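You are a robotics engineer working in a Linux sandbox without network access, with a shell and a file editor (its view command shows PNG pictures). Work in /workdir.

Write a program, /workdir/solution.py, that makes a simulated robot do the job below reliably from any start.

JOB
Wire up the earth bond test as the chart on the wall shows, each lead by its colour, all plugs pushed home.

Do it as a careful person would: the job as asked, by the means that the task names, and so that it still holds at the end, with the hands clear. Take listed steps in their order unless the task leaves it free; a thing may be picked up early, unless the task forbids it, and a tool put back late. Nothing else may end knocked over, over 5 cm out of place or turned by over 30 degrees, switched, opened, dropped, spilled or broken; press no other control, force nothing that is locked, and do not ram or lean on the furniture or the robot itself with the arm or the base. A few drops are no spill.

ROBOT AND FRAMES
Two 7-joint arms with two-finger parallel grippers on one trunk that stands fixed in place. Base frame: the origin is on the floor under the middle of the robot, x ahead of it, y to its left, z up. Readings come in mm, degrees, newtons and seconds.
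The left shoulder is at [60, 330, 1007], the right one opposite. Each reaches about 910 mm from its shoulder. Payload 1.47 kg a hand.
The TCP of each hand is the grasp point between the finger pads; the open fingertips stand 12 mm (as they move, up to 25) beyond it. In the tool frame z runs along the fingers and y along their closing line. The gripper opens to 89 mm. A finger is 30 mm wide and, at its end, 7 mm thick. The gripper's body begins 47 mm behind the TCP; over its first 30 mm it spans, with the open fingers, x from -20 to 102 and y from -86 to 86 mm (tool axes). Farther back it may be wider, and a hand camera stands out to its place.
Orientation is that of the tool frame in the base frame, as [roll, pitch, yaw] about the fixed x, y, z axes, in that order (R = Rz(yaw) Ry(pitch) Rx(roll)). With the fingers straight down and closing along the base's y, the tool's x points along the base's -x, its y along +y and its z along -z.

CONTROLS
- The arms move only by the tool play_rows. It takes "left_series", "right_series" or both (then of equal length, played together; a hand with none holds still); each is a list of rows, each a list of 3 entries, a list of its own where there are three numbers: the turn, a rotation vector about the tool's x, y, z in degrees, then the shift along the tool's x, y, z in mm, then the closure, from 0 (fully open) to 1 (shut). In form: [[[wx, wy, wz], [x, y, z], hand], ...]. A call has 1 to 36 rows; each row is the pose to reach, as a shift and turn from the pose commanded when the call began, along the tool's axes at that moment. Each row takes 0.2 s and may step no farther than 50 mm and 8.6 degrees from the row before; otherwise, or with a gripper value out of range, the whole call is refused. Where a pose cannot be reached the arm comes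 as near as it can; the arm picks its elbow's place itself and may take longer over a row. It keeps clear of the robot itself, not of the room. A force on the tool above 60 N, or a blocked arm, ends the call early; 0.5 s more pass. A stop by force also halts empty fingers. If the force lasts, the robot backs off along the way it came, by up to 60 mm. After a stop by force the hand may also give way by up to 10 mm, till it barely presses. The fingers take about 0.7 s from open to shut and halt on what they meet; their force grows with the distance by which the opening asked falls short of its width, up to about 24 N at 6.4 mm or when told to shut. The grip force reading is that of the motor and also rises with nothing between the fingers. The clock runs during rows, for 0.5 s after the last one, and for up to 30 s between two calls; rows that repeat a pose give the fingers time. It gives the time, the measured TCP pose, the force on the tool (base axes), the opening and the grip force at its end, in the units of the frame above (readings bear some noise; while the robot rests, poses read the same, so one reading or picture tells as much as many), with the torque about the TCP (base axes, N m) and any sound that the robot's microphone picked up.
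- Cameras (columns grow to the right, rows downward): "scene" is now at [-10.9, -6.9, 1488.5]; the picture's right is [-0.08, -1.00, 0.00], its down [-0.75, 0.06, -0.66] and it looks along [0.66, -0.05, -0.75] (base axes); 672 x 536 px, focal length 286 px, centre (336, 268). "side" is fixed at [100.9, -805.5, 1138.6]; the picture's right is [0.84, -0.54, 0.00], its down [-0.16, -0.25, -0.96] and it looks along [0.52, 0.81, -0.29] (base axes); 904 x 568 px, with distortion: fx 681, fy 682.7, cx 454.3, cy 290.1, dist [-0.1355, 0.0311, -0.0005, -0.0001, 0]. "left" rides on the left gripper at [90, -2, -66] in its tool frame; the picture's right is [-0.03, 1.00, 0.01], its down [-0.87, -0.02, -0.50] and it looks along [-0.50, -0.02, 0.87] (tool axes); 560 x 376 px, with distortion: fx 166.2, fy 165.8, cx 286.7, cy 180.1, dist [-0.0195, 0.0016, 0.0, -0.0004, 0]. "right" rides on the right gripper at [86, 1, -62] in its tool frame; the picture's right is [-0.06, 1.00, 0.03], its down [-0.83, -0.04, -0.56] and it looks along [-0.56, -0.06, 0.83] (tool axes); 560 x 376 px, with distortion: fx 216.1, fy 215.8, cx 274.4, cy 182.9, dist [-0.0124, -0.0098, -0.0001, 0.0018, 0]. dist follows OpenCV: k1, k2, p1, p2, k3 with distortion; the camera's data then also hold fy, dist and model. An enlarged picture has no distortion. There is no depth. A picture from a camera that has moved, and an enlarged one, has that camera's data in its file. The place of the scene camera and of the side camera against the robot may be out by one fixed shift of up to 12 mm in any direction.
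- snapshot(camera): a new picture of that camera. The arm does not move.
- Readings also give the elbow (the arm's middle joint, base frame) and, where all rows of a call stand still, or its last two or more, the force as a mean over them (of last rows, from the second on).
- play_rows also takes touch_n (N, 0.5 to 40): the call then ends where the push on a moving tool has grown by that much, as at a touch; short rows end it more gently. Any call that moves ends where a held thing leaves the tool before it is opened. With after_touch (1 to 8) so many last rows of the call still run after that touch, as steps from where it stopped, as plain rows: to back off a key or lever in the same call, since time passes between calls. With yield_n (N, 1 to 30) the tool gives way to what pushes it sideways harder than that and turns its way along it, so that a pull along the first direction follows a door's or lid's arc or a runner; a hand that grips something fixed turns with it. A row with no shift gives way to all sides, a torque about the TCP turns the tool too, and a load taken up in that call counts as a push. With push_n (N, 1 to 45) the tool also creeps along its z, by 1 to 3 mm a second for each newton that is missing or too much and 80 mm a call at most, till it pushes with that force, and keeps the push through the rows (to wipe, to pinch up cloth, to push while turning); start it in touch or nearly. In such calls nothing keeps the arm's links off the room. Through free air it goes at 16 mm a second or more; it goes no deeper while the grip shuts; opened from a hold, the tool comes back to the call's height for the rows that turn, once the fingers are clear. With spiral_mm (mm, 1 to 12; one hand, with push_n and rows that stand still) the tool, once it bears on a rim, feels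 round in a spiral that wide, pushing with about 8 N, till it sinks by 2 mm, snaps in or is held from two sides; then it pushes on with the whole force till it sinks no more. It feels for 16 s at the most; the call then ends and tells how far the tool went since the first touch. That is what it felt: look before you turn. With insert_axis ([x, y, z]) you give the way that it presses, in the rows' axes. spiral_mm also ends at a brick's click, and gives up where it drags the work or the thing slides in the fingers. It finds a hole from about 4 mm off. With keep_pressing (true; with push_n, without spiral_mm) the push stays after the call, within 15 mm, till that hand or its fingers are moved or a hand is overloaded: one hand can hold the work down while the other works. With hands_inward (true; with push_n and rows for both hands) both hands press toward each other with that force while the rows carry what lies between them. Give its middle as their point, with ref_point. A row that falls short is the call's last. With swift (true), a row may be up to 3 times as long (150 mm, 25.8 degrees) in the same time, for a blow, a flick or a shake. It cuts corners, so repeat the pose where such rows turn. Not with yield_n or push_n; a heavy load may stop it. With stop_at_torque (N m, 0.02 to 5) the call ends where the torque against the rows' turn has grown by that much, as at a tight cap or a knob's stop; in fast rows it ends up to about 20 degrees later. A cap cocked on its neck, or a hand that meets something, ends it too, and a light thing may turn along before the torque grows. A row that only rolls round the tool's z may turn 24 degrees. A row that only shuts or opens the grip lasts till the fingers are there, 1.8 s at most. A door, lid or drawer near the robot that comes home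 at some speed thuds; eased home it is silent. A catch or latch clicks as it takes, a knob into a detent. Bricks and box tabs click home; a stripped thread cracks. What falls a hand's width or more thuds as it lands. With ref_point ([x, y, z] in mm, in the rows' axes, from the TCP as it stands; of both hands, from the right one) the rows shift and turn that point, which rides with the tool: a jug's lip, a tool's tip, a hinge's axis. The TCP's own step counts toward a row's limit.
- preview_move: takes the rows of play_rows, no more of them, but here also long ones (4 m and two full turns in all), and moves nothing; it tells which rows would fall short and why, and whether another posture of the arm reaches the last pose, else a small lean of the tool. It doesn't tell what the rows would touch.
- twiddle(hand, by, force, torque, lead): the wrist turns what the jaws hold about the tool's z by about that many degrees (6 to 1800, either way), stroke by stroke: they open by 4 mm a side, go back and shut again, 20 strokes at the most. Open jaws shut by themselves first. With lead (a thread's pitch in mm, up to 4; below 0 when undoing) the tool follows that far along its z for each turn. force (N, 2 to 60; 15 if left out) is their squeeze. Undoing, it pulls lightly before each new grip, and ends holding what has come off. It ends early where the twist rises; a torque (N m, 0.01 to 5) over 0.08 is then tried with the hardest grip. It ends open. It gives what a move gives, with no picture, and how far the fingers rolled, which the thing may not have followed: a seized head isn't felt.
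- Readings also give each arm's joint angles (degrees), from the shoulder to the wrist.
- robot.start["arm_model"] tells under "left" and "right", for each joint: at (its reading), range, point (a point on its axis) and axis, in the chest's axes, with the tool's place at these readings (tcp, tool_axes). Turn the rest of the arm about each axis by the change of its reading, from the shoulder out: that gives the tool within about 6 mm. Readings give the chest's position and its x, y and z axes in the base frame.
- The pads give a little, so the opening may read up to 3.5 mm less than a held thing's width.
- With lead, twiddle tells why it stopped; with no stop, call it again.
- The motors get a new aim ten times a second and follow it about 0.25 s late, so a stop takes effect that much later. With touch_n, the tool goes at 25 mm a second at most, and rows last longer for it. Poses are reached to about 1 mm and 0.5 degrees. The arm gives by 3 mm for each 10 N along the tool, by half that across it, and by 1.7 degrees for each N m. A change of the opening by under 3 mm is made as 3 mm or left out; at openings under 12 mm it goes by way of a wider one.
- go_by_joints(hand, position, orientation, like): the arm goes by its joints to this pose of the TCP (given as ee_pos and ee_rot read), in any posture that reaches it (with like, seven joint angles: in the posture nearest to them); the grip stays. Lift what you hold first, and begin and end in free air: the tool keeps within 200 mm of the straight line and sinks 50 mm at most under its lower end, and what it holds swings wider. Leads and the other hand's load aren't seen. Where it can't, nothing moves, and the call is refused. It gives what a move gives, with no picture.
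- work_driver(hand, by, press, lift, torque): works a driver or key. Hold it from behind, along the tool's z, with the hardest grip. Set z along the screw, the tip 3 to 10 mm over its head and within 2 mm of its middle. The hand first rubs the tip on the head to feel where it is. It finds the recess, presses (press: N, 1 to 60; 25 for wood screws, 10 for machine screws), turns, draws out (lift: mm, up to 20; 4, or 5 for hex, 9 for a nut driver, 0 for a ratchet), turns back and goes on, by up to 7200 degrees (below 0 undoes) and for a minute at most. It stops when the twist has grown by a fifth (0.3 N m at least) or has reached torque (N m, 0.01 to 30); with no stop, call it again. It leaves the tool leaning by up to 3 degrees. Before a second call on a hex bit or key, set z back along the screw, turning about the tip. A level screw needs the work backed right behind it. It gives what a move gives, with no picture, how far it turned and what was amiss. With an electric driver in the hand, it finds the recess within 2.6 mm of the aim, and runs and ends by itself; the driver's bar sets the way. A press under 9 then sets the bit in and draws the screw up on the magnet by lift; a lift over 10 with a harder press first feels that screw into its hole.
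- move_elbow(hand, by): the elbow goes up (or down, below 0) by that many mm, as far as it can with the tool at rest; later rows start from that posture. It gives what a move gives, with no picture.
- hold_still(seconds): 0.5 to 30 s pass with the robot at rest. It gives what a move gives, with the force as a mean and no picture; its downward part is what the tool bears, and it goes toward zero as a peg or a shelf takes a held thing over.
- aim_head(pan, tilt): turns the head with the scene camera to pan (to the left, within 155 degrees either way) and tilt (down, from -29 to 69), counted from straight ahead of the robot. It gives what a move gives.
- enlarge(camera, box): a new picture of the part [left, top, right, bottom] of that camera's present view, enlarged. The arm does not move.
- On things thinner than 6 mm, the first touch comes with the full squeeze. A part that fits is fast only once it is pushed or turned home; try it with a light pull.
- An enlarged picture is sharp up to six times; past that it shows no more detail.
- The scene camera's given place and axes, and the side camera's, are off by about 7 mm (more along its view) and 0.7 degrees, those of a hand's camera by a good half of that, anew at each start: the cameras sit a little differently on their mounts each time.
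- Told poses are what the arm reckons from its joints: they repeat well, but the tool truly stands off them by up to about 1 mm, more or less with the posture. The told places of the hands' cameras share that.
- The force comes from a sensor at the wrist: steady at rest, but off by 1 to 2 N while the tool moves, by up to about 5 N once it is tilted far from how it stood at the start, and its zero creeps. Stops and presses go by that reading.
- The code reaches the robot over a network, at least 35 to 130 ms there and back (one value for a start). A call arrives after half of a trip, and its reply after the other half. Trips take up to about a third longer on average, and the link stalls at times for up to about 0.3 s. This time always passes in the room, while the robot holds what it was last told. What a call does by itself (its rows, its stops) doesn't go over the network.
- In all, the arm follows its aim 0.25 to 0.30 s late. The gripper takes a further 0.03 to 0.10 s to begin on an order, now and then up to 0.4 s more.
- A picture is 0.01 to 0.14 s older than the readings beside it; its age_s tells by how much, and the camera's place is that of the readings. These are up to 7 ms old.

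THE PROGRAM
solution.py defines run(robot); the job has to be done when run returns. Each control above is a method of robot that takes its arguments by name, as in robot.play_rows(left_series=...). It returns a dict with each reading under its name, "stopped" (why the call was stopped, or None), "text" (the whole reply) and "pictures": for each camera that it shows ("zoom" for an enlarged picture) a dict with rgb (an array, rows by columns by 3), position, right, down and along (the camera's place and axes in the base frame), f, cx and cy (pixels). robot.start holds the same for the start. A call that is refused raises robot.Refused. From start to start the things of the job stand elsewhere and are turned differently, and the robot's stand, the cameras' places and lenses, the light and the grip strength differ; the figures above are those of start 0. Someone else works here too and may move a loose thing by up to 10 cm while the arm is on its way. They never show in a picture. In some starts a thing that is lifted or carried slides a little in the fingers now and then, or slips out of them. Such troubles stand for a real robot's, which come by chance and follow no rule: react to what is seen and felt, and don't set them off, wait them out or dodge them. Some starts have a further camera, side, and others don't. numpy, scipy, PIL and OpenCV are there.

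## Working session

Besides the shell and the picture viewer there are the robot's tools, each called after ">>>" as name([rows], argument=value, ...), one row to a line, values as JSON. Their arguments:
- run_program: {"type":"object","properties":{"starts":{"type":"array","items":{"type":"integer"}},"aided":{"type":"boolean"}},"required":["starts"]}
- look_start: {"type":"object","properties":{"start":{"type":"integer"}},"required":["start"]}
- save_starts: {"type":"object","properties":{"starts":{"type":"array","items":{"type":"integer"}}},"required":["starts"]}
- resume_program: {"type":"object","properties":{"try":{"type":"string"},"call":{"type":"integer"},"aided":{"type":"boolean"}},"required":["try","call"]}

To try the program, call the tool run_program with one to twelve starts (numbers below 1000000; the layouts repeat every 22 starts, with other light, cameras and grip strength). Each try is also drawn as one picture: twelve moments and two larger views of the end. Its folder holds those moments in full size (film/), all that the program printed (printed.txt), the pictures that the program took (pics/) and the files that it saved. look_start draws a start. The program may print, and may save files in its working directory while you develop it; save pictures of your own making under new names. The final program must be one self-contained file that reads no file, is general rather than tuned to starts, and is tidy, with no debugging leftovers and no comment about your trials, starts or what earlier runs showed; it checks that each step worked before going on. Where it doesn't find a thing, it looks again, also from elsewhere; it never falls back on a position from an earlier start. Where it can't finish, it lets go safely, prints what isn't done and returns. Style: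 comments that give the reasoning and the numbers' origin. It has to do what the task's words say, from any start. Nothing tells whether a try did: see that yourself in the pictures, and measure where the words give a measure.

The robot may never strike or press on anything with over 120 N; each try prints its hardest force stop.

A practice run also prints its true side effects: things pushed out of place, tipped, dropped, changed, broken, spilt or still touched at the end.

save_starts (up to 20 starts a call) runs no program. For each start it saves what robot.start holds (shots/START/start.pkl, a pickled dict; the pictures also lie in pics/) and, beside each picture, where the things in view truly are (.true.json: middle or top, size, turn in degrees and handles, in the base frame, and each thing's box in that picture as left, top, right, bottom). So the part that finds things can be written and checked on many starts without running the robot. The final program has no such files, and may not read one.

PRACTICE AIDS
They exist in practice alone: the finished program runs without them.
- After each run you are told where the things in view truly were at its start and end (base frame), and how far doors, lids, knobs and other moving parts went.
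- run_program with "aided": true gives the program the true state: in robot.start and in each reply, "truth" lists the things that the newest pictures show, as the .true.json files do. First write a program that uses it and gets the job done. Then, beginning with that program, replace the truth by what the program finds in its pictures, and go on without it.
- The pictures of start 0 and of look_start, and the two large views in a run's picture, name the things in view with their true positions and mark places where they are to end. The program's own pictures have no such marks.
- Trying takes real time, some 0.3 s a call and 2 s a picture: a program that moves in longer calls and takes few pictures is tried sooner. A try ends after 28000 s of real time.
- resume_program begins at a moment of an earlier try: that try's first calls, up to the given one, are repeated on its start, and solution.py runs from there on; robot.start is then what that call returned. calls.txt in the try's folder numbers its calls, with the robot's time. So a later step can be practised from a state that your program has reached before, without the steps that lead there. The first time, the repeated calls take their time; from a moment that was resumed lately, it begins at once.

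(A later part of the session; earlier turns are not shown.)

```bash
cd /workdir && cat src/00_head.py src/05_constants.py src/10_geometry.py src/20_kinematics.py src/25_hand.py src/30_view.py
```

```text
import functools
import itertools
from dataclasses import dataclass

import cv2
import numpy as np
from numpy.linalg import inv, norm
from scipy import ndimage
from scipy.optimize import least_squares, minimize
from scipy.spatial.transform import Rotation

COLOURS = ("green", "red", "black", "yellow", "blue")

# The eleven sockets lie in one level row. Offsets (mm, to the left of socket 3), the rings' radius
# and their colours were measured in hand-camera pictures; the row's place is found at each start.
SOCKET_NAMES = ("E", "+", "-", "1", "2", "3", "4", "5", "HI", "LO", "mA")
SOCKET_OFFSETS = np.array([245, 205, 165, 80, 40, 0, -40, -80, -165, -205, -245.0])
RING_RADIUS = 11.2
PANEL_RGB, WHITE_RGB = (62, 76, 80), (185, 188, 182)
RING_RGB = np.array([(50, 135, 70), (165, 55, 70), (52, 52, 52), *[WHITE_RGB] * 5,
                     (205, 160, 65), (55, 105, 165), WHITE_RGB])

# The furniture in the row's frame (x into the sockets, y to the left, z up, origin at socket 3), as
# measured in rectified pictures. Boxes are given by two corners.
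SOCKET_HEIGHT = 43
BENCH_FRONT, BENCH_SIDE, WALL = -305, 500, 200
INSTRUMENTS = ((0, -286, -SOCKET_HEIGHT), (115, 286, 47))
OBSTACLES = np.array([INSTRUMENTS,
                      ((30, -265, 0), (95, 265, 75)),             # knobs and the specimen on top
                      ((WALL, -900, -99), (400, 900, 900)),
                      ((-400, 520, -99), (WALL, 900, 130)),       # things on the neighbouring benches
                      ((-400, -900, -99), (WALL, -520, 130))], float)
# Joint moves may sink by 50 mm; from this height of the tool the fingers still clear the instruments.
TRAVEL_HEIGHT = 160

# A plug's frame has its origin where the pin leaves the square body, and x along the pin (mm).
PIN, BODY, BOOT, PLUG_WIDTH = 14, 30, 10, 12
CABLE_WIDTH, CABLE_LENGTH = 4, 340


# ---------------------------------------------------------------- geometry

UP = np.array([0.0, 0.0, 1.0])


def turn(axis, degrees):
    """Rotation matrix about a unit axis."""
    return cv2.Rodrigues(np.radians(degrees) * np.asarray(axis, float))[0]


def turn_vector(matrix):
    """Rotation vector of a matrix, in degrees."""
    return Rotation.from_matrix(matrix).as_rotvec(degrees=True)


def turn_matrix(vector):
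    """Matrix of a rotation vector in degrees."""
    return cv2.Rodrigues(np.radians(np.asarray(vector, float)))[0]


def pose(position, rotation=np.eye(3)):
    result = np.eye(4)
    result[:3, :3], result[:3, 3] = rotation, position
    return result


def level_pose(position, yaw):
    return pose(position, turn(UP, yaw))


def shifted(frame, shift):
    """The frame moved along the base axes."""
    return pose(frame[:3, 3] + shift, frame[:3, :3])


def apply(frame, points):
    return np.asarray(points, float) @ frame[:3, :3].T + frame[:3, 3]


def within(frame, points):
    """Base points in the frame's own axes."""
    return (np.asarray(points, float) - frame[:3, 3]) @ frame[:3, :3]


def yaw_of(frame):
    return np.degrees(np.arctan2(frame[1, 0], frame[0, 0]))


def wrap(degrees):
    return (degrees + 180) % 360 - 180


def unit(vector):
    return vector / np.maximum(norm(vector, axis=-1, keepdims=True), 1e-9)


def grid(*axes):
    """All combinations of the given coordinates, one point a row."""
    return np.stack(np.meshgrid(*axes, indexing="ij"), -1).reshape(-1, len(axes)).astype(float)


def interpolate(start, goals, step, swing):
    """Poses from start through the goals, at most step mm and swing degrees apart."""
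    poses = []
    for goal in goals:
        spin = turn_vector(start[:3, :3].T @ goal[:3, :3])
        shift = goal[:3, 3] - start[:3, 3]
        count = int(np.ceil(max(1, norm(shift) / step, norm(spin) / swing)))
        poses += [pose(start[:3, 3] + shift * part, start[:3, :3] @ turn_matrix(spin * part))
                  for part in np.arange(1, count + 1) / count]
        start = goal
    return poses


# ---------------------------------------------------------------- the arms

class Kinematics:
    """One arm's joints, from the model that the robot gives.

    The wrist's roll has its dead zone just where the hand points along the forearm, which is the
    usual pose in this job. Swinging the elbow out turns the forearm and so moves that zone away.
    """

    SWIVELS = (25, 40, 55, 70, 10, -10, -30)     # elbow out from upright, in order of preference

    def __init__(self, start, side):
        model = start["arm_model"][side]
        chest = pose(start["chest position"], np.array(start["chest axes"]).T)
        self.zero = np.array(model["at"])
        self.low, self.high = np.array(model["range"]).T
        self.points = apply(chest, model["point"])
        self.axes = unit(np.array(model["axis"]) @ chest[:3, :3].T)
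        tool_axes = Rotation.from_matrix(np.array(model["tool_axes"]).T).as_matrix()
        self.tool = chest @ pose(model["tcp"], tool_axes)
        self.outward = 1 if side == "left" else -1

    def chain(self, joints):
        """Each joint's point and axis, and the tool's pose."""
        frame, points, axes = np.eye(4), [], []
        for point, axis, angle in zip(self.points, self.axes, joints - self.zero):
            points.append(apply(frame, point))
            axes.append(frame[:3, :3] @ axis)
            rotation = turn(axis, angle)
            frame = frame @ pose(point - rotation @ point, rotation)
        return np.array(points), np.array(axes), frame @ self.tool

    def solve(self, goal, swivel):
        """Joint angles for a tool pose and an elbow swivel (Newton's method), or None."""
        shoulder = self.points[0]
        reach = goal[:3, 3] - shoulder
        bearing = -self.outward * np.degrees(np.arctan2(reach[1], reach[0]))
        # The first guess picks the branch: upper arm forward, elbow up and out, wrist not flipped.
        out = np.sign(swivel)
        joints = np.array([bearing - 40 * out, 45, 45 * out, 100, -30 * out, 55, 0.0])
        _, axes, tool = self.chain(joints)
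        joints[6] = turn_vector(goal[:3, :3] @ tool[:3, :3].T) @ axes[6]
        for _ in range(25):
            points, axes, tool = self.chain(joints)
            line = unit(points[4] - shoulder)
            aside = self.outward * unit(np.cross(UP, line))
            elbow = points[3] - shoulder
            angle = np.arctan2(elbow @ aside, elbow @ unit(UP - line * line[2]))
            # Lengths are divided by the arm's scale of 300 mm so that they weigh like angles.
            error = np.r_[(goal[:3, 3] - tool[:3, 3]) / 300,
                          np.radians(turn_vector(goal[:3, :3] @ tool[:3, :3].T)),
                          np.radians(swivel) - angle]
            if norm(error[:6]) < 1e-3 and abs(error[6]) < 0.02:
                return wrap(joints)
            jacobian = np.vstack([np.cross(axes, tool[:3, 3] - points).T / 300, axes.T,
                                  np.r_[-self.outward * axes[:3] @ line, np.zeros(4)]])
            change = jacobian.T @ np.linalg.solve(jacobian @ jacobian.T + 1e-4 * np.eye(7), error)
            joints = joints + np.degrees(change) * min(1, 0.5 / np.abs(change).max())
            joints[3] = max(joints[3], 26)       # the elbow is straight at about 23 degrees
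        return None

    def posture(self, goal, roll=None):
        """Comfortable joint angles for a pose, or None.

        With roll, the wrist must be able to get there from that angle without crossing its dead zone.
        """
        for margin in (20, 6):
            for swivel in self.SWIVELS:
                joints = self.solve(goal, swivel)
                if joints is None:
                    if swivel == self.SWIVELS[0]:
                        return None
                    continue
                room = np.minimum(joints - self.low, self.high - joints)
                if (room.min() > 4 and room[6] > margin and joints[3] > 38
                        and (roll is None or abs(joints[6] - roll) < 150)):
                    return joints
        return None


FULL_GAP = 89
FINGER_TIP, FINGER_HALF, FINGER_END = 25.2, 15, 7       # tip beyond the TCP at a small gap, by touch


def hand_pose(position, yaw=0.0, lean=0.0, roll=0.0):
    """Fingers down, the camera behind them as seen along the yaw. A lean takes the wrist back."""
    return pose(position, turn(UP, yaw) @ turn([1, 0, 0], roll) @ turn([0, 1, 0], -lean) @ np.diag([-1.0, 1, -1]))


def grip(lean):
    """The tool in a frame on a lying plug's axis, with the fingertips' lower corners on the bench."""
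    sine, cosine = np.sin(np.radians(lean)), np.cos(np.radians(lean))
    height = FINGER_TIP * cosine + FINGER_HALF * abs(sine) - PLUG_WIDTH / 2
    return hand_pose([-FINGER_TIP * sine, 0, height], lean=lean)


@functools.cache
def hand_points(gap):
    """Points all over the hand in the tool's frame, from the maker's figures and side-on pictures."""
    levels = (-200, -77, -47, -46, -36, -20, 0, FINGER_TIP)
    front = (-50, -35, -20, -20, -20, -17, -15, -15)
    half_width = gap / 2 + np.array([45, 54, 48, 44, 34, 19, 11, FINGER_END])
    points = [grid(np.linspace(20, 115, 6), np.linspace(-30, 30, 4), [-50, -75, -100])]     # the camera
    for z in np.r_[-200:-47:17, -47:FINGER_TIP:12]:
        x, y = np.interp(z, levels, front), np.interp(z, levels, half_width)
        points.append(grid(np.linspace(x, -x, 3), np.linspace(-y, y, 7), [z]))
    return np.vstack(points)


def clearance(points, boxes):
    """Least distance from points to boxes, 0 if one is inside."""
    points = points.reshape(-1, 1, 3)
    return norm(np.maximum(np.maximum(boxes[:, 0] - points, points - boxes[:, 1]), 0), axis=2).min()


# ---------------------------------------------------------------- pictures

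class View:
    """An undistorted picture with its camera.

    The correction is the camera's mounting error: a shift (mm) and a turn (degrees) in its own axes.
    """

    def __init__(self, picture, correction=np.zeros(6)):
        self.rgb = np.asarray(picture["rgb"], np.float32)
        self.focal = picture["f"]
        self.centre = np.array([picture["cx"], picture["cy"]]) - 0.5     # as an array index
        self.size = np.array(self.rgb.shape[1::-1])
        self.told = pose(picture["position"],
                         np.column_stack([picture["right"], picture["down"], picture["along"]]))
        self.correct(correction)

    def correct(self, correction):
        self.frame = self.told @ pose(correction[:3], turn_matrix(correction[3:]))
        self.eye = self.frame[:3, 3]

    def project(self, points):
        local = within(self.frame, points)
        return local[..., :2] / np.maximum(local[..., 2:], 1) * self.focal + self.centre

    def shows(self, points, margin=0):
        pixels = self.project(points)
        return np.all((pixels >= margin) & (pixels <= self.size - 1 - margin), axis=-1)

    def pixel_size(self, point):
        """Millimetres a pixel at that point."""
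        return within(self.frame, point)[2] / self.focal

    def at(self, pixels, image=None):
        """Values of the picture, or of an image made from it, at a 2-D array of pixels."""
        pixels = pixels.astype(np.float32)
        return cv2.remap(self.rgb if image is None else image, pixels[..., 0], pixels[..., 1],
                         cv2.INTER_LINEAR, borderMode=cv2.BORDER_REPLICATE)

    def sample(self, points, image=None):
        return self.at(self.project(points), image)


def log_colour(rgb):
    """Differences of these don't change with a camera's gain or cast; the offset damps dark grain."""
    return np.log(np.asarray(rgb, np.float32) + 12)


def disc(diameter):
    size = int(round(diameter)) | 1
    return cv2.getStructuringElement(cv2.MORPH_ELLIPSE, (size, size))


def opened(mask, diameter):
    """The parts of a mask that are at least that many pixels thick."""
    return cv2.morphologyEx(mask.astype(np.uint8), cv2.MORPH_OPEN, disc(diameter)) > 0
```

```bash
cd /workdir && cat src/35_colour.py src/40_sockets.py src/45_chart.py src/50_map.py
```

```text
def colour_masks(rgb, ground, thickest):
    """How much each pixel looks like each of COLOURS, from 0 to 1.

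    ground marks the mostly neutral area that gives the white balance. Black has about a third of the
    ground's brightness, a lead's shadow about two thirds. Broad shade dims the ground more than the
    black things in it, so the measure is the mean of the well-lit ground and that right beside a
    thing (a closing, wider than the thickest thing in pixels).
    """
    balanced = cv2.GaussianBlur((rgb / (np.median(rgb[ground], axis=0) + 1)).astype(np.float32), (0, 0), 0.7)
    hue, _, value = cv2.split(cv2.cvtColor(balanced, cv2.COLOR_RGB2HSV))
    vivid = np.clip(((value - balanced.min(axis=2)) / (value + 0.12) - 0.18) / 0.18, 0, 1)
    grey = balanced.mean(axis=2)
    beside = cv2.morphologyEx(grey, cv2.MORPH_CLOSE, disc(thickest)) + 1e-3
    # Taking each pixel's darkest neighbour makes up for blurred edges and glints on a plug's corners.
    darkness = cv2.erode(grey, disc(3)) / np.sqrt(beside * np.minimum(np.percentile(grey[ground], 80), 2.2 * beside))
    masks = {"black": np.clip((0.54 - darkness) / 0.12, 0, 1) * (1 - cv2.dilate(vivid, disc(3)))}
    for colour, middle, width in (("red", -5, 31), ("yellow", 51, 25), ("green", 130, 50), ("blue", 225, 40)):
        masks[colour] = vivid * (np.abs(wrap(hue - middle)) < width)
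    return {colour: mask.astype(np.float32) for colour, mask in masks.items()}


# ---------------------------------------------------------------- sockets and chart

def match_row(view, guess, reach, yaws, heights):
    """Search round a guess for the row's pattern of rings on a dark panel.

    Gives the share of the pattern that matched and the row's frame: x into the sockets, y along the row.
    """
    step = 2.5
    ahead = np.arange(-reach[0], reach[0] + 1, step)
    count = int(reach[1] / step)
    border = int((SOCKET_OFFSETS[0] + 25) / step)
    across = np.arange(-count - border, count + border + 1) * step
    contrasts = log_colour(RING_RGB) - log_colour(PANEL_RGB)
    best = (-np.inf, guess)
    for yaw, height in itertools.product(yaws, heights):
        frame = guess @ level_pose([0, 0, height], yaw)
        points = apply(frame, grid(ahead, across, [0])).reshape(len(ahead), -1, 3)
        image, seen = log_colour(view.sample(points)), view.shows(points)
        score = 0
        for (offset, contrast), side in itertools.product(zip(SOCKET_OFFSETS, contrasts), (-1, 1)):
            # 5 mm from a socket's middle is on its ring, 20 mm is on the bare panel.
            ring, panel = (np.arange(2 * count + 1) + border + int((offset + side * d) / step)
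                           for d in (5, 20))
            gain = norm(contrast) - norm(image[:, ring] - image[:, panel] - contrast, axis=-1)
            score = score + np.clip(gain, -0.2, 0.6) * seen[:, ring] * seen[:, panel]
        i, j = np.unravel_index(score.argmax(), score.shape)
        share = score[i, j] / (2 * 0.6 * len(SOCKET_OFFSETS))
        if share > best[0]:
            best = (share, frame @ pose([ahead[i], across[border + j], 0]))
    return best


def find_ring(view, socket, reach):
    """Pixel of the middle of the ring within reach mm of a socket's frame, or None if it's hidden.

    Each ring has a light rim, so whatever its colour, brightness falls outward at its edge.
    """
    angles = np.linspace(0, 2 * np.pi, 48, endpoint=False)
    spokes = np.column_stack([np.zeros_like(angles), np.cos(angles), np.sin(angles)])
    if not view.shows(apply(socket, spokes * (RING_RADIUS + 2))).all():
        return None
    brightness = log_colour(view.rgb.max(axis=2))
    coarseness = max(1, view.pixel_size(socket[:3, 3]) / 0.5)
    shifts = np.arange(-reach, reach + 0.1, 0.5)
    middles = grid([0], shifts, shifts)
    inner, outer = (view.sample(apply(socket, middles[:, None] + spokes * (RING_RADIUS + d)), brightness)
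                    for d in (-0.6 * coarseness, 1.2 * coarseness))
    middle = middles[np.clip(inner - outer, -0.3, 0.3).sum(axis=1).argmax()]

    radii = RING_RADIUS + np.arange(-2, 2.01, 0.1)
    profiles = view.sample(apply(socket, middle + spokes[:, None] * radii[:, None]), brightness)
    fall = -ndimage.gaussian_filter1d(np.exp(profiles), 2.5 * coarseness, axis=1, order=1) / 0.1
    edges, clear = radii[fall.argmax(axis=1)], fall.max(axis=1) > 0.08 * np.exp(profiles[:, -1])
    # The radius as a short Fourier series: its first terms are the shift of the middle, the second
    # let the ring look oval while the panel's depth is still uncertain.
    terms = np.column_stack([np.cos(angles), np.sin(angles), np.ones_like(angles),
                             np.cos(2 * angles), np.sin(2 * angles)])
    good = clear
    for tolerance in (1.0, 0.6, 0.4):
        fit = np.linalg.lstsq(terms[good], edges[good], rcond=None)[0]
        good = clear & (np.abs(terms @ fit - edges) < tolerance * coarseness)
    if good.mean() < 0.85 or abs(fit[2] - RING_RADIUS) > 1.3:
        return None
    return view.project(apply(socket, middle + [0, fit[0], fit[1]]))


class Survey:
    """The sockets and one camera's mounting error, fitted together to all rings that it has seen.

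    Each hand has its own, so that its arm's small errors are the same in looking as in plugging.
    """

    def __init__(self, row):
        self.row = row
        self.correction = np.zeros(6)
        self.deviations = np.zeros((len(SOCKET_OFFSETS), 3))
        self.sightings = []

    def socket(self, index):
        return self.row @ pose(self.deviations[index] + [0, SOCKET_OFFSETS[index], 0])

    def add(self, view, reach):
        """Note the rings in a view and give their number."""
        rings = {i: find_ring(view, self.socket(i), reach) for i in range(len(SOCKET_OFFSETS))}
        rings = {i: pixel for i, pixel in rings.items() if pixel is not None}
        if rings:
            self.sightings.append((view, list(rings), np.array(list(rings.values()))))
        return len(rings)

    def misses(self):
        """How far each ring was seen from where it is reckoned to be, in mm."""
        misses = []
        for view, indices, pixels in self.sightings:
            view.correct(self.correction)
            places = np.array([self.socket(i)[:3, 3] for i in indices])
            misses.append((view.project(places) - pixels) * within(view.frame, places)[:, 2:] / view.focal)
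        return np.vstack(misses)

    def adjust(self, mount=(4, 0.4), row=(100, 20)):
        """Least squares; mount and row say how far each may plausibly be off (mm, degrees)."""
        prior = np.r_[self.row[:3, 3], yaw_of(self.row), np.zeros(6 + self.deviations.size)]
        spread = np.r_[[row[0]] * 3, row[1], np.repeat(mount, 3), np.full(self.deviations.size, 0.4)]

        def residuals(steps):
            values = prior + steps * spread
            self.row = level_pose(values[:3], values[3])
            self.correction, self.deviations = values[4:10], values[10:].reshape(-1, 3)
            return np.r_[self.misses().ravel() / 0.2, steps]

        residuals(least_squares(residuals, np.zeros(len(prior)), loss="soft_l1", f_scale=2).x)


def read_chart(view, row):
    """The two sockets of each colour from the dots on the chart, or None.

    The chart draws the sockets in one line, spaced like the real ones, each in its lead's colour.
    """
    across, heights = np.arange(330, -330, -1.0), np.arange(330, 60, -1.0)
    points = apply(row, grid([WALL], across, heights)).reshape(len(across), -1, 3)
    seen = view.shows(points)
    if seen.mean() < 0.5:
        return None
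    dots = []
    for colour, mask in colour_masks(view.sample(points), seen, 35).items():
        # The dots are some 18 mm wide; lines and letters are under 9.
        _, _, boxes, middles = cv2.connectedComponentsWithStats(opened(mask > 0.5, 11).astype(np.uint8))
        dots += [(middle[1], middle[0], colour) for box, middle in zip(boxes[1:], middles[1:])
                 if max(box[2:4]) < 30]
    level = np.median([dot[1] for dot in dots]) if dots else 0
    dots = sorted(dot for dot in dots if abs(dot[1] - level) < 12)
    if sorted(dot[2] for dot in dots) != sorted(2 * COLOURS):
        return None
    places = np.array([dot[0] for dot in dots])
    for used in itertools.combinations(range(len(SOCKET_OFFSETS)), len(dots)):
        offsets = SOCKET_OFFSETS[list(used)]
        if np.abs(np.polyval(np.polyfit(offsets, places, 1), offsets) - places).max() < 6:
            return {colour: [i for i, dot in zip(used, dots) if dot[2] == colour] for colour in COLOURS}
    return None


# ---------------------------------------------------------------- plugs and leads on the bench

def round_section(x, radius):
    angles = np.linspace(0, 2 * np.pi, 12, endpoint=False)
    return np.column_stack([np.full(12, x), radius * np.cos(angles), radius * np.sin(angles)])


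# The coloured parts of a plug as convex point sets: the body with its edges rounded by about a
# millimetre, the tapered boot, and the first bit of cable. The last two tell back from front.
PLUG_PARTS = (np.vstack([grid([-BODY + cut[0], -cut[0]], [cut[1] - 6, 6 - cut[1]], [cut[2] - 6, 6 - cut[2]])
                         for cut in 1.3 * (1 - np.eye(3))]),
              np.vstack([round_section(-BODY, 4.5), round_section(-BODY - BOOT, 3)]),
              np.vstack([round_section(-BODY - BOOT - x, CABLE_WIDTH / 2) for x in (0, 4)]))


@dataclass(eq=False)
class Plug:
    colour: str
    frame: np.ndarray
    quality: float          # how well it matches a plug's outline and colour, from 0 to 1
    course: np.ndarray      # points along the plug and its cable, COURSE_STEP apart from the origin on
    lying: bool = True      # flat on the bench

    @property
    def middle(self):
        return apply(self.frame, [-BODY / 2, 0, 0])


COURSE_STEP = 5


class BenchMap:
    """Pictures from one place, redrawn as seen from above at the height of a lying plug's axis."""

    def __init__(self, views, row, low, high, step, seated=(), hand=None):
        """low and high are corners in the row's frame; seated plugs and the hand's points are left out."""
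        self.frame = row @ pose([*low, PLUG_WIDTH / 2 - SOCKET_HEIGHT])
        self.step, self.eye = step, views[0].eye
        xs, ys = (np.arange(a, b, step) for a, b in zip(low, high))
        self.shape = (len(xs), len(ys))
        points = apply(self.frame, grid(xs - low[0], ys - low[1], [0])).reshape(*self.shape, 3)
        on_bench = ((xs > BENCH_FRONT + 3) & (xs < WALL - 20))[:, None] & (np.abs(ys) < BENCH_SIDE - 5)
        hiding = [apply(row, grid(*np.transpose(INSTRUMENTS) + [-1.5, 1.5]))]
        in_sight = on_bench & ~self.outline(hiding)

        self.shown = np.zeros(self.shape, bool)
        self.rgb = np.zeros((*self.shape, 3), np.float32)
        self.masks = {colour: np.zeros(self.shape, np.float32) for colour in COLOURS}
        for view in views:
            shown = view.shows(points)
            if hand is not None:
                shown &= view.project(points)[..., 1] < view.project(hand)[:, 1].min() - 5
            if (shown & in_sight).any():
                rgb, new = view.sample(points), shown & ~self.shown
                self.rgb[new] = rgb[new]
                for colour, mask in colour_masks(rgb, shown & in_sight, 36 / step).items():
                    self.masks[colour][new] = mask[new]
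                self.shown |= shown
        self.known = self.shown & in_sight
        self.seated = self.outline([apply(socket, grid([-BODY - BOOT, 0], [-9, 9], [-9, 9]))
                                    for socket in seated])

    def cells(self, points):
        """Where points appear in the map, as (row, column): a raised one shifts away from the camera."""
        local, eye = within(self.frame, points), within(self.frame, self.eye)
        return (eye[:2] + (local - eye)[..., :2] * eye[2] / (eye[2] - local[..., 2:])) / self.step

    def place(self, cell):
        return apply(self.frame, [cell[0] * self.step, cell[1] * self.step, 0])

    @staticmethod
    def at(image, cells):
        table = cells.reshape(len(cells), -1, 2).astype(np.float32)
        values = cv2.remap(image.astype(np.float32, copy=False), table[..., 1], table[..., 0], cv2.INTER_LINEAR)
        return values.reshape(cells.shape[:-1] + image.shape[2:])

    def read(self, image, points):
        return self.at(image, self.cells(points))

    def outline(self, solids, shape=None, origin=0):
        """The cells that convex solids cover, in the map or in a window of it."""
        image = np.zeros(shape or self.shape, np.uint8)
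        for solid in solids:
            corners = np.round((self.cells(solid) - origin)[:, ::-1] * 16).astype(np.int32)
            cv2.fillConvexPoly(image, cv2.convexHull(corners), 1, shift=4)
        return image > 0

    def others(self, colour):
        return np.max([mask for name, mask in self.masks.items() if name != colour], axis=0)

    def evidence(self, colour):
        """1 on this colour, -1 on bare bench, about 0 where it could be hidden."""
        own = self.masks[colour]
        return ((2 * own - 1 + 0.8 * np.minimum(self.others(colour), 1 - own)) * self.known).astype(np.float32)

    def plugs(self, colour):
        """The loose plugs of a colour, the clearest first."""
        evidence = self.evidence(colour)
        thick = opened((self.masks[colour] > 0.4) & self.known & ~self.seated, 7 / self.step)
        # A cable across a plug cuts it in two; the dilation joins the halves.
        blobs, count = ndimage.label(cv2.dilate(thick.astype(np.uint8), disc(9 / self.step)))
        found = []
        for label in range(1, count + 1):
            cells = np.argwhere((blobs == label) & thick)
            if len(cells) * self.step ** 2 < 0.3 * BODY * PLUG_WIDTH:
                continue
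            for filled, frame in self.fit_plugs(evidence * ~self.seated, cells):
                frame, strength = refine([self], colour, frame, lying=True)
                if filled > 0.25 and strength > 0.25:
                    found.append(Plug(colour, frame, strength * np.sqrt(filled), self.trace(evidence, frame)))
        found.sort(key=lambda plug: -plug.quality)
        return [plug for i, plug in enumerate(found)
                if all(norm(plug.middle - other.middle) > 0.8 * PLUG_WIDTH for other in found[:i])]

    def hidden_by(self, plug, colour):
        """Whether a cable of that colour crosses over this plug's half of its lead, from 0 to 1."""
        points = np.linspace(plug.course[:-1], plug.course[1:], COURSE_STEP, endpoint=False)
        covered = cv2.dilate(self.masks[colour], disc(9 / self.step)) * (self.masks[plug.colour] < 0.3)
        return min(self.read(covered, points).sum() / CABLE_WIDTH, 1)

    def fit_plugs(self, evidence, cells):
        """Explain a blob by one plug, or by two that touch. Gives (quality, frame) for each."""
        half = int(40 / self.step)
        low = np.maximum(cells.min(axis=0) - half, 0)
        high = cells.max(axis=0) + half
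        window = evidence[low[0]:high[0], low[1]:high[1]]
        middle = cells.mean(axis=0)
        allowed = np.zeros(window.shape, np.uint8)
        allowed[tuple((cells - low).T)] = 1
        allowed = cv2.dilate(allowed, disc(7 / self.step))

        def frame_at(cell, yaw):
            return level_pose(self.place(cell), yaw) @ pose([BODY / 2, 0, 0])

        def covered(frame, shape=window.shape, origin=low):
            return self.outline([apply(frame, part) for part in PLUG_PARTS], shape, origin)

        @functools.cache
        def template(yaw):
            image = covered(frame_at(middle, yaw), (2 * half + 1,) * 2, middle - half).astype(np.float32)
            return cv2.GaussianBlur(image / image.sum(), (0, 0), 1)

        def best_at(image, yaw):
            score = cv2.filter2D(image, -1, template(yaw), borderType=cv2.BORDER_CONSTANT) * allowed
            cell = np.unravel_index(score.argmax(), score.shape)
            return score[cell], yaw, frame_at(low + cell, yaw)

        def best(image, yaws=range(0, 360, 10)):
            return max((best_at(image, yaw) for yaw in yaws), key=lambda fit: fit[0])

        def refined(image, fit):
            return best(image, range(fit[1] - 8, fit[1] + 9, 2))

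        def without(fit):
            return np.where(covered(fit[2]), np.minimum(window, 0), window)

        fits = [refined(window, best(window))]
        if best(without(fits[0]))[0] > 0.3:
            pairs = []
            for first in sorted((best_at(window, yaw) for yaw in range(0, 360, 20)), key=lambda fit: -fit[0])[:8]:
                second = best(without(first))
                for _ in range(2):
                    first = refined(without(second), first)
                    second = refined(without(first), second)
                pairs.append((window[covered(first[2]) | covered(second[2])].sum(), [first, second]))
            pair = max(pairs, key=lambda pair: pair[0])[1]
            if min(fit[0] for fit in pair) > 0.45:
                fits = pair
        return [(window[covered(frame)].mean(), frame) for _, _, frame in fits]

    def trace(self, evidence, frame):
        """Follow the cable back from a plug by a beam search that favours its colour and gentle bends."""
        straight = apply(frame, grid(-np.arange(0, BODY + BOOT + 1, COURSE_STEP), [0], [0]))
        paths, scores = straight[None], np.zeros(1)
        headings = np.array([np.radians(yaw_of(frame) + 180)])
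        bends = np.radians([-40, -28, -18, -11, -5, 0, 5, 11, 18, 28, 40])
        ridge = cv2.GaussianBlur(evidence, (0, 0), 1 / self.step)
        for index in range(CABLE_LENGTH // 2 // COURSE_STEP):
            parents = np.repeat(np.arange(len(paths)), len(bends))
            bend = np.tile(bends, len(paths))
            headings = headings[parents] + bend
            # Over its first 40 mm the cable sinks from the plug's axis to the bench.
            ends = paths[parents, -1] + COURSE_STEP * np.column_stack(
                [np.cos(headings), np.sin(headings), np.full(len(bend), -0.1 * (index < 8))])
            scores = scores[parents] + self.read(ridge, ends) - 3 * bend ** 2
            # Only the best path to each place is kept, or the beam would fill up with near twins.
            order = np.argsort(-scores)[:400]
            places = np.round(np.column_stack([ends[order, :2] / 1.5, headings[order] / 0.2]))
            keep = order[np.sort(np.unique(places, axis=0, return_index=True)[1])[:80]]
            paths = np.concatenate([paths[parents[keep]], ends[keep, None]], axis=1)
            headings, scores = headings[keep], scores[keep]
        # The trace ends where 10 mm of it are bare bench, or 40 mm are hidden.
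        values = self.read(ridge, paths[0])
        for end in range(len(straight), len(values)):
            if values[end:end + 2].max() < -0.5 or values[end:end + 8].max() < 0.1:
                return paths[0][:end]
        return paths[0]
```

```bash
cd /workdir && cat src/55_stereo.py src/60_arm.py src/65_calibrate.py
```

```text
def edge_strength(bench, colour, frame, band):
    """How sharply a plug's outline shows in a map, from 0 to 1, over that many mm to either side.

    Any change of brightness counts as well as the fall of the plug's colour, as a black plug's shadow
    can be as dark as the plug.
    """
    total, length = 0, 0
    for part in PLUG_PARTS[:2]:
        corners = cv2.convexHull(bench.cells(apply(frame, part)).astype(np.float32))[:, 0]
        sides = np.roll(corners, -1, axis=0) - corners
        points = corners[:, None] + sides[:, None] * np.linspace(0.04, 0.96, 12)[:, None]
        outward = unit(sides[:, None, ::-1] * [1, -1]) * band / bench.step
        inner, outer = points - outward, points + outward
        change = norm(log_colour(bench.at(bench.rgb, inner)) - log_colour(bench.at(bench.rgb, outer)), axis=2)
        fall = bench.at(bench.masks[colour], inner) - bench.at(bench.masks[colour], outer)
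        total += (np.tanh(change / 0.7) + fall).mean(axis=1) @ norm(sides, axis=1) / 2
        length += norm(sides, axis=1).sum()
    return total / length


def refine(maps, colour, frame, lying):
    """Fit a plug's outline to several maps at once; a lying plug keeps its height and stays level.

    Gives the frame and the mean strength of its edges.
    """
    def moved(values):
        x, y, yaw, z, pitch = np.r_[values, 0, 0][:5]       # 3 degrees move the ends by about 1 mm
        return frame @ pose([x - BODY / 2, y, z], turn_matrix([0, 3 * pitch, 3 * yaw])) @ pose([BODY / 2, 0, 0])

    def weakness(values, band):
        return -np.mean([edge_strength(bench, colour, moved(values), band) for bench in maps])

    starts = grid([-3, 0, 3], [-6, -3, 0, 3, 6], [-3, 0, 3]) if lying else grid([-3, 0, 3], [0], [-4, 0, 4], [0], [-7, 0, 7])
    values = min(starts, key=lambda values: weakness(values, 2))
    for band in (1.6, 0.8):
        fit = minimize(weakness, values, (band,), "Nelder-Mead",
                       options={"initial_simplex": np.vstack([values, values + band * np.eye(len(values))]),
                                "xatol": 0.05, "fatol": 1e-3})
        values = fit.x
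    return moved(values), -fit.fun


def raised(points, eye, height):
    """Where points truly are if they are that much higher than was assumed in seeing them from eye."""
    rays = eye - points
    return points + rays * height / rays[..., 2:]


def confirm(plug, far, near):
    """The plug from the head's map as the hand's map shows it too, or None if it isn't there.

    Only if it lies flat on the bench do the two agree on where it is.
    """
    frame, strength = refine([near], plug.colour, plug.frame, lying=True)
    if (strength > 0.35 and norm(apply(frame, [-BODY / 2, 0, 0]) - plug.middle) < 4
            and abs(wrap(yaw_of(frame) - yaw_of(plug.frame))) < 5):
        return Plug(plug.colour, frame, plug.quality, plug.course)
    frame = max((shifted(plug.frame, raised(plug.middle, far.eye, height) - plug.middle) for height in range(0, 60, 2)),
                key=lambda frame: edge_strength(near, plug.colour, frame, 3))
    frame, _ = refine([far, near], plug.colour, frame, lying=False)
    if edge_strength(near, plug.colour, frame, 1.6) < 0.4:
        return None
    lying = apply(frame, [-BODY / 2, 0, 0])[2] < near.frame[2, 3] + 3 and abs(frame[2, 0]) < 0.15
    return Plug(plug.colour, frame, plug.quality, plug.course, lying)


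def follow_height(plug, far, near):
    """The plug's course at the heights where both maps show the cable, and whether they do there."""
    heights = np.arange(-2, 50, 2.0)
    choices = np.stack([raised(plug.course, far.eye, height) for height in heights], axis=1)
    shows = near.read(cv2.GaussianBlur(near.masks[plug.colour], (0, 0), 1 / near.step), choices)
    # The best smooth path through the choices, by dynamic programming; in doubt the cable is low.
    steepness = 0.03 * np.subtract.outer(heights, heights) ** 2
    total, links = -0.1 * np.abs(choices[3, :, 2] - plug.middle[2]), []
    for scores in shows:
        links.append((total - steepness).argmax(axis=1))
        total = (total - steepness).max(axis=1) + scores - 0.004 * np.abs(heights)
    path = [total.argmax()]
    for link in links[:0:-1]:
        path.append(link[path[-1]])
    chosen = np.arange(len(path)), path[::-1]
    return choices[chosen], shows[chosen] > 0.4


def carve(plug, course, maps):
    """Points of all that lies or hangs round a plug: where every map shows the same colour.

    The plug itself and the given course of its cable are left out.
    """
    middle = course[:25].mean(axis=0)
    span = np.arange(-110, 110, 2.0)
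    points = (grid(span, span, np.arange(-4, 56, 3)) + [*middle[:2], maps[0].frame[2, 3]]).reshape(len(span), -1, 3)
    own = [apply(plug.frame, grid([-BODY - BOOT, 2], [-8, 8], [-6, 7]))]
    own += [(ends[:, None] + grid([-4, 4], [-4, 4], [0])).reshape(-1, 3)
            for ends in np.stack([course[8:-1], course[9:]], axis=1)]
    taken = np.zeros(points.shape[:2], bool)
    cells = [bench.cells(points) for bench in maps]
    known = [bench.at(bench.known, where) > 0.9 for bench, where in zip(maps, cells)]
    for colour in COLOURS:
        agreed = np.any(known, axis=0)
        for bench, where, seen in zip(maps, cells, known):
            mask = bench.masks[colour] * ~bench.outline(own) if colour == plug.colour else bench.masks[colour]
            if colour == "black":
                mask = mask * (cv2.dilate(bench.others(colour), disc(14 / bench.step)) < 0.5)      # their shadows
            agreed &= ~seen | (bench.at(cv2.dilate(mask, disc(2 / bench.step)), where) > 0.5)
        taken |= agreed
    return points[taken]


def sticks_in(bench, colour, socket):
    """How surely a plug of that colour sticks in a socket, home or not: above 1 yes, under 0.5 no.

    Its outline has to show, and its boot's colour against the bench, where black can be told too.
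    """
    boot = apply(socket, grid(range(-48, -36, 2), range(-4, 5), [0])).reshape(6, -1, 3)
    coloured = bench.read(bench.masks[colour], boot).max(axis=1).mean()
    outlined = max(edge_strength(bench, colour, socket @ pose(shift), 1.2)
                   for shift in grid(range(-10, 2), [-0.7, 0, 0.7], [0]))
    return min(coloured / 0.8, outlined / 0.3)


# ---------------------------------------------------------------- moving and looking

class Trouble(Exception):
    """A step didn't work; the message says which."""


class Camera:
    """A camera with what it has learnt of the sockets and of its own mounting."""

    def __init__(self, robot, name):
        self.robot, self.name = robot, name
        self.whole = View(robot.start["pictures"][name])
        self.survey = Survey(np.eye(4))

    def look(self, points):
        """An enlarged view, free of distortion, that just holds the points."""
        self.whole.correct(self.survey.correction)
        pixels = np.clip(self.whole.project(points), 0, self.whole.size)
        low, high = pixels.min(axis=0), pixels.max(axis=0)
        size = self.whole.size * max(1 / 6, *((high - low) / self.whole.size))
        corner = np.clip((low + high - size) / 2, 0, self.whole.size - size)
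        reply = self.robot.enlarge(camera=self.name, box=[int(edge) for edge in np.r_[corner, corner + size]])
        return View(reply["pictures"]["zoom"], self.survey.correction)


class Head(Camera):
    def __init__(self, robot):
        super().__init__(robot, "scene")

    def aim(self, pan, tilt):
        self.robot.aim_head(pan=float(pan), tilt=float(tilt))
        self.whole = View(self.robot.snapshot(camera="scene")["pictures"]["scene"])


class Arm(Camera):
    """One arm with its hand's camera, moved by poses in the base frame."""

    def __init__(self, robot, side):
        super().__init__(robot, side)
        self.kinematics = Kinematics(robot.start, side)
        self.outward = self.kinematics.outward
        self.mount = None
        self.note(robot.start)
        self.aim, self.closure = self.tool, 0.0
        self.parked = False

    def note(self, reply):
        side = self.name
        self.tool = pose(reply[side + "_ee_pos"],
                         Rotation.from_euler("xyz", reply[side + "_ee_rot"], degrees=True).as_matrix())
        self.gap = reply[side + "_finger_gap"]
        self.force = np.array(reply[side + "_force"])
        self.joints = np.array(reply[side + "_joint angles"])
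        self.heard = " ".join(line for line in reply["text"].splitlines() if line.startswith("heard"))
        if self.mount is None:
            self.mount = inv(self.tool) @ self.whole.told
        self.whole.told = self.tool @ self.mount

    def move(self, *goals, gap=None, speed=200, rest=0, touch=None):
        """Go straight through the goals (mm/s), then rest that many rows. False if a force ended it."""
        if gap is not None:
            self.closure = 1 - gap / FULL_GAP
        poses = interpolate(self.aim, goals or [self.aim], 0.2 * speed, 7.5)
        poses += poses[-1:] * rest
        for first in range(0, len(poses), 36):
            part = poses[first:first + 36]
            steps = [inv(self.aim) @ goal for goal in part]
            arguments = {self.name + "_series": [[turn_vector(step[:3, :3]).tolist(), step[:3, 3].tolist(),
                                                  self.closure] for step in steps]}
            if touch:
                arguments["touch_n"] = touch
            reply = self.robot.play_rows(**arguments)
            self.note(reply)
            self.aim, self.parked = part[-1], False
            if reply["stopped"]:
                self.aim = self.tool
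                return False
        return True

    def settle(self, goal):
        """In free air: take out what is left between the measured pose and the goal."""
        self.aim = self.tool
        self.move(goal, speed=30, rest=2)

    def travel(self, goal, posture=None):
        """Go by the joints to a pose well above the bench."""
        posture = self.kinematics.posture(goal) if posture is None else posture
        if posture is None:
            raise Trouble(f"the {self.name} arm can't reach")
        reply = self.robot.go_by_joints(
            hand=self.name, position=goal[:3, 3].tolist(), like=posture.tolist(),
            orientation=Rotation.from_matrix(goal[:3, :3]).as_euler("xyz", degrees=True).tolist())
        self.note(reply)
        self.aim, self.parked = self.tool, False
        if reply["stopped"] or norm(self.tool[:3, 3] - goal[:3, 3]) > 10:
            raise Trouble(f"the {self.name} arm was stopped on its way")

    def park(self):
        """Out to the side: clear of the bench, the other arm and the head's view."""
        if not self.parked:
            self.travel(hand_pose([330, 560 * self.outward, 1060], 55 * self.outward))
            self.parked = True


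# ---------------------------------------------------------------- finding the work

def locate_row(head):
    """A first fix of the sockets from the head, which takes them to be about at a bench's height."""
    for pan, tilt in ((3, 48), (25, 42), (-20, 42), (3, 30)):
        head.aim(pan, tilt)
        share, row = match_row(head.whole, level_pose([0, 0, 785], pan) @ pose([700, 0, 0]), (220, 350),
                               np.arange(-30, 30.1, 1.5), [0])
        if share > 0.45:
            share, row = match_row(head.look(apply(row, grid([0], [-290, 290], [0]))), row, (50, 30),
                                   np.arange(-2, 2.1, 0.5), np.arange(-24, 25, 6))
            if share > 0.6:
                return row
    raise Trouble("the sockets weren't found")


def look_at_chart(head, row):
    for pan, tilt in ((3, 48), (8, 30), (-8, 36)):
        head.aim(pan, tilt)
        wiring = read_chart(head.look(apply(row, grid([WALL], [-330, 330], [60, 330]))), row)
        if wiring:
            return wiring
    raise Trouble("the chart couldn't be read")


# The tool's place in the row's frame, then its yaw, lean and roll, for the left arm. The camera's
# mounting error can only be told from the sockets' place if the hand turns about all three axes.
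SURVEY_POSES = (((-85, 170, 70), 25, 10, 0), ((-110, 120, 85), 10, 15, 25), ((-105, 60, 85), 5, 35, 0),
                ((-95, -10, 75), 40, 10, 0), ((-110, -20, 85), 10, 15, -25), ((-75, -40, 60), 0, 8, 0),
                ((-75, -160, 60), 0, 8, 0), ((-75, 80, 60), 0, 8, 0), ((-75, 190, 60), 0, 8, 0))


def survey_by_hand(arm, row):
    """Measure the sockets, and the camera's mounting, from several sides."""
    side = arm.outward
    for across in (100, 0, 200):
        arm.travel(row @ hand_pose([-160, side * across, TRAVEL_HEIGHT], side * 10, 15))
        view = arm.look(apply(row, grid([0], side * np.array([-180, 280]), [-40, 40])))
        share, closer = match_row(view, row, (45, 35), np.arange(-3, 3.1, 0.5), np.arange(-30, 31, 3))
        arm.survey = Survey(closer)
        if share > 0.3 and arm.survey.add(view, 6) >= 4:
            break
    else:
        raise Trouble(f"the {arm.name} hand didn't find the sockets")
    arm.survey.adjust()
    for (x, y, z), yaw, lean, roll in SURVEY_POSES:
        goal = arm.survey.row @ hand_pose([x, side * y, z], side * yaw, lean, side * roll)
        if arm.kinematics.posture(goal, arm.joints[6]) is not None and arm.move(goal, rest=2):
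            middle = y - x * np.tan(np.radians(yaw)) + z * np.tan(np.radians(roll))
            view = arm.look(apply(arm.survey.row, grid([0], side * (middle + np.array([-130, 130])), [-20, 20])))
            if arm.survey.add(view, 10):
                arm.survey.adjust()
    arm.move(arm.survey.row @ hand_pose([-120, side * 190, TRAVEL_HEIGHT], side * 10))
    misses = norm(arm.survey.misses(), axis=1)
    if len(misses) < 15 or np.median(misses) > 0.5:
        raise Trouble(f"the {arm.name} hand couldn't measure the sockets")


def calibrate_head(head, rough, row):
    """Find the head camera's mounting error from the sockets, whose place a hand has measured."""
    head.aim(np.degrees(np.arctan2(row[1, 3], row[0, 3])) / 2, 50)
    survey = Survey(rough)
    for middle in (-140, 140):
        view = head.look(apply(rough, grid([0], [middle - 160, middle + 160], [0])))
        survey.add(view, 8)
    survey.row = row
    if survey.sightings:
        survey.adjust(mount=(6, 0.6), row=(0.01, 0.001))
    head.survey = survey
```

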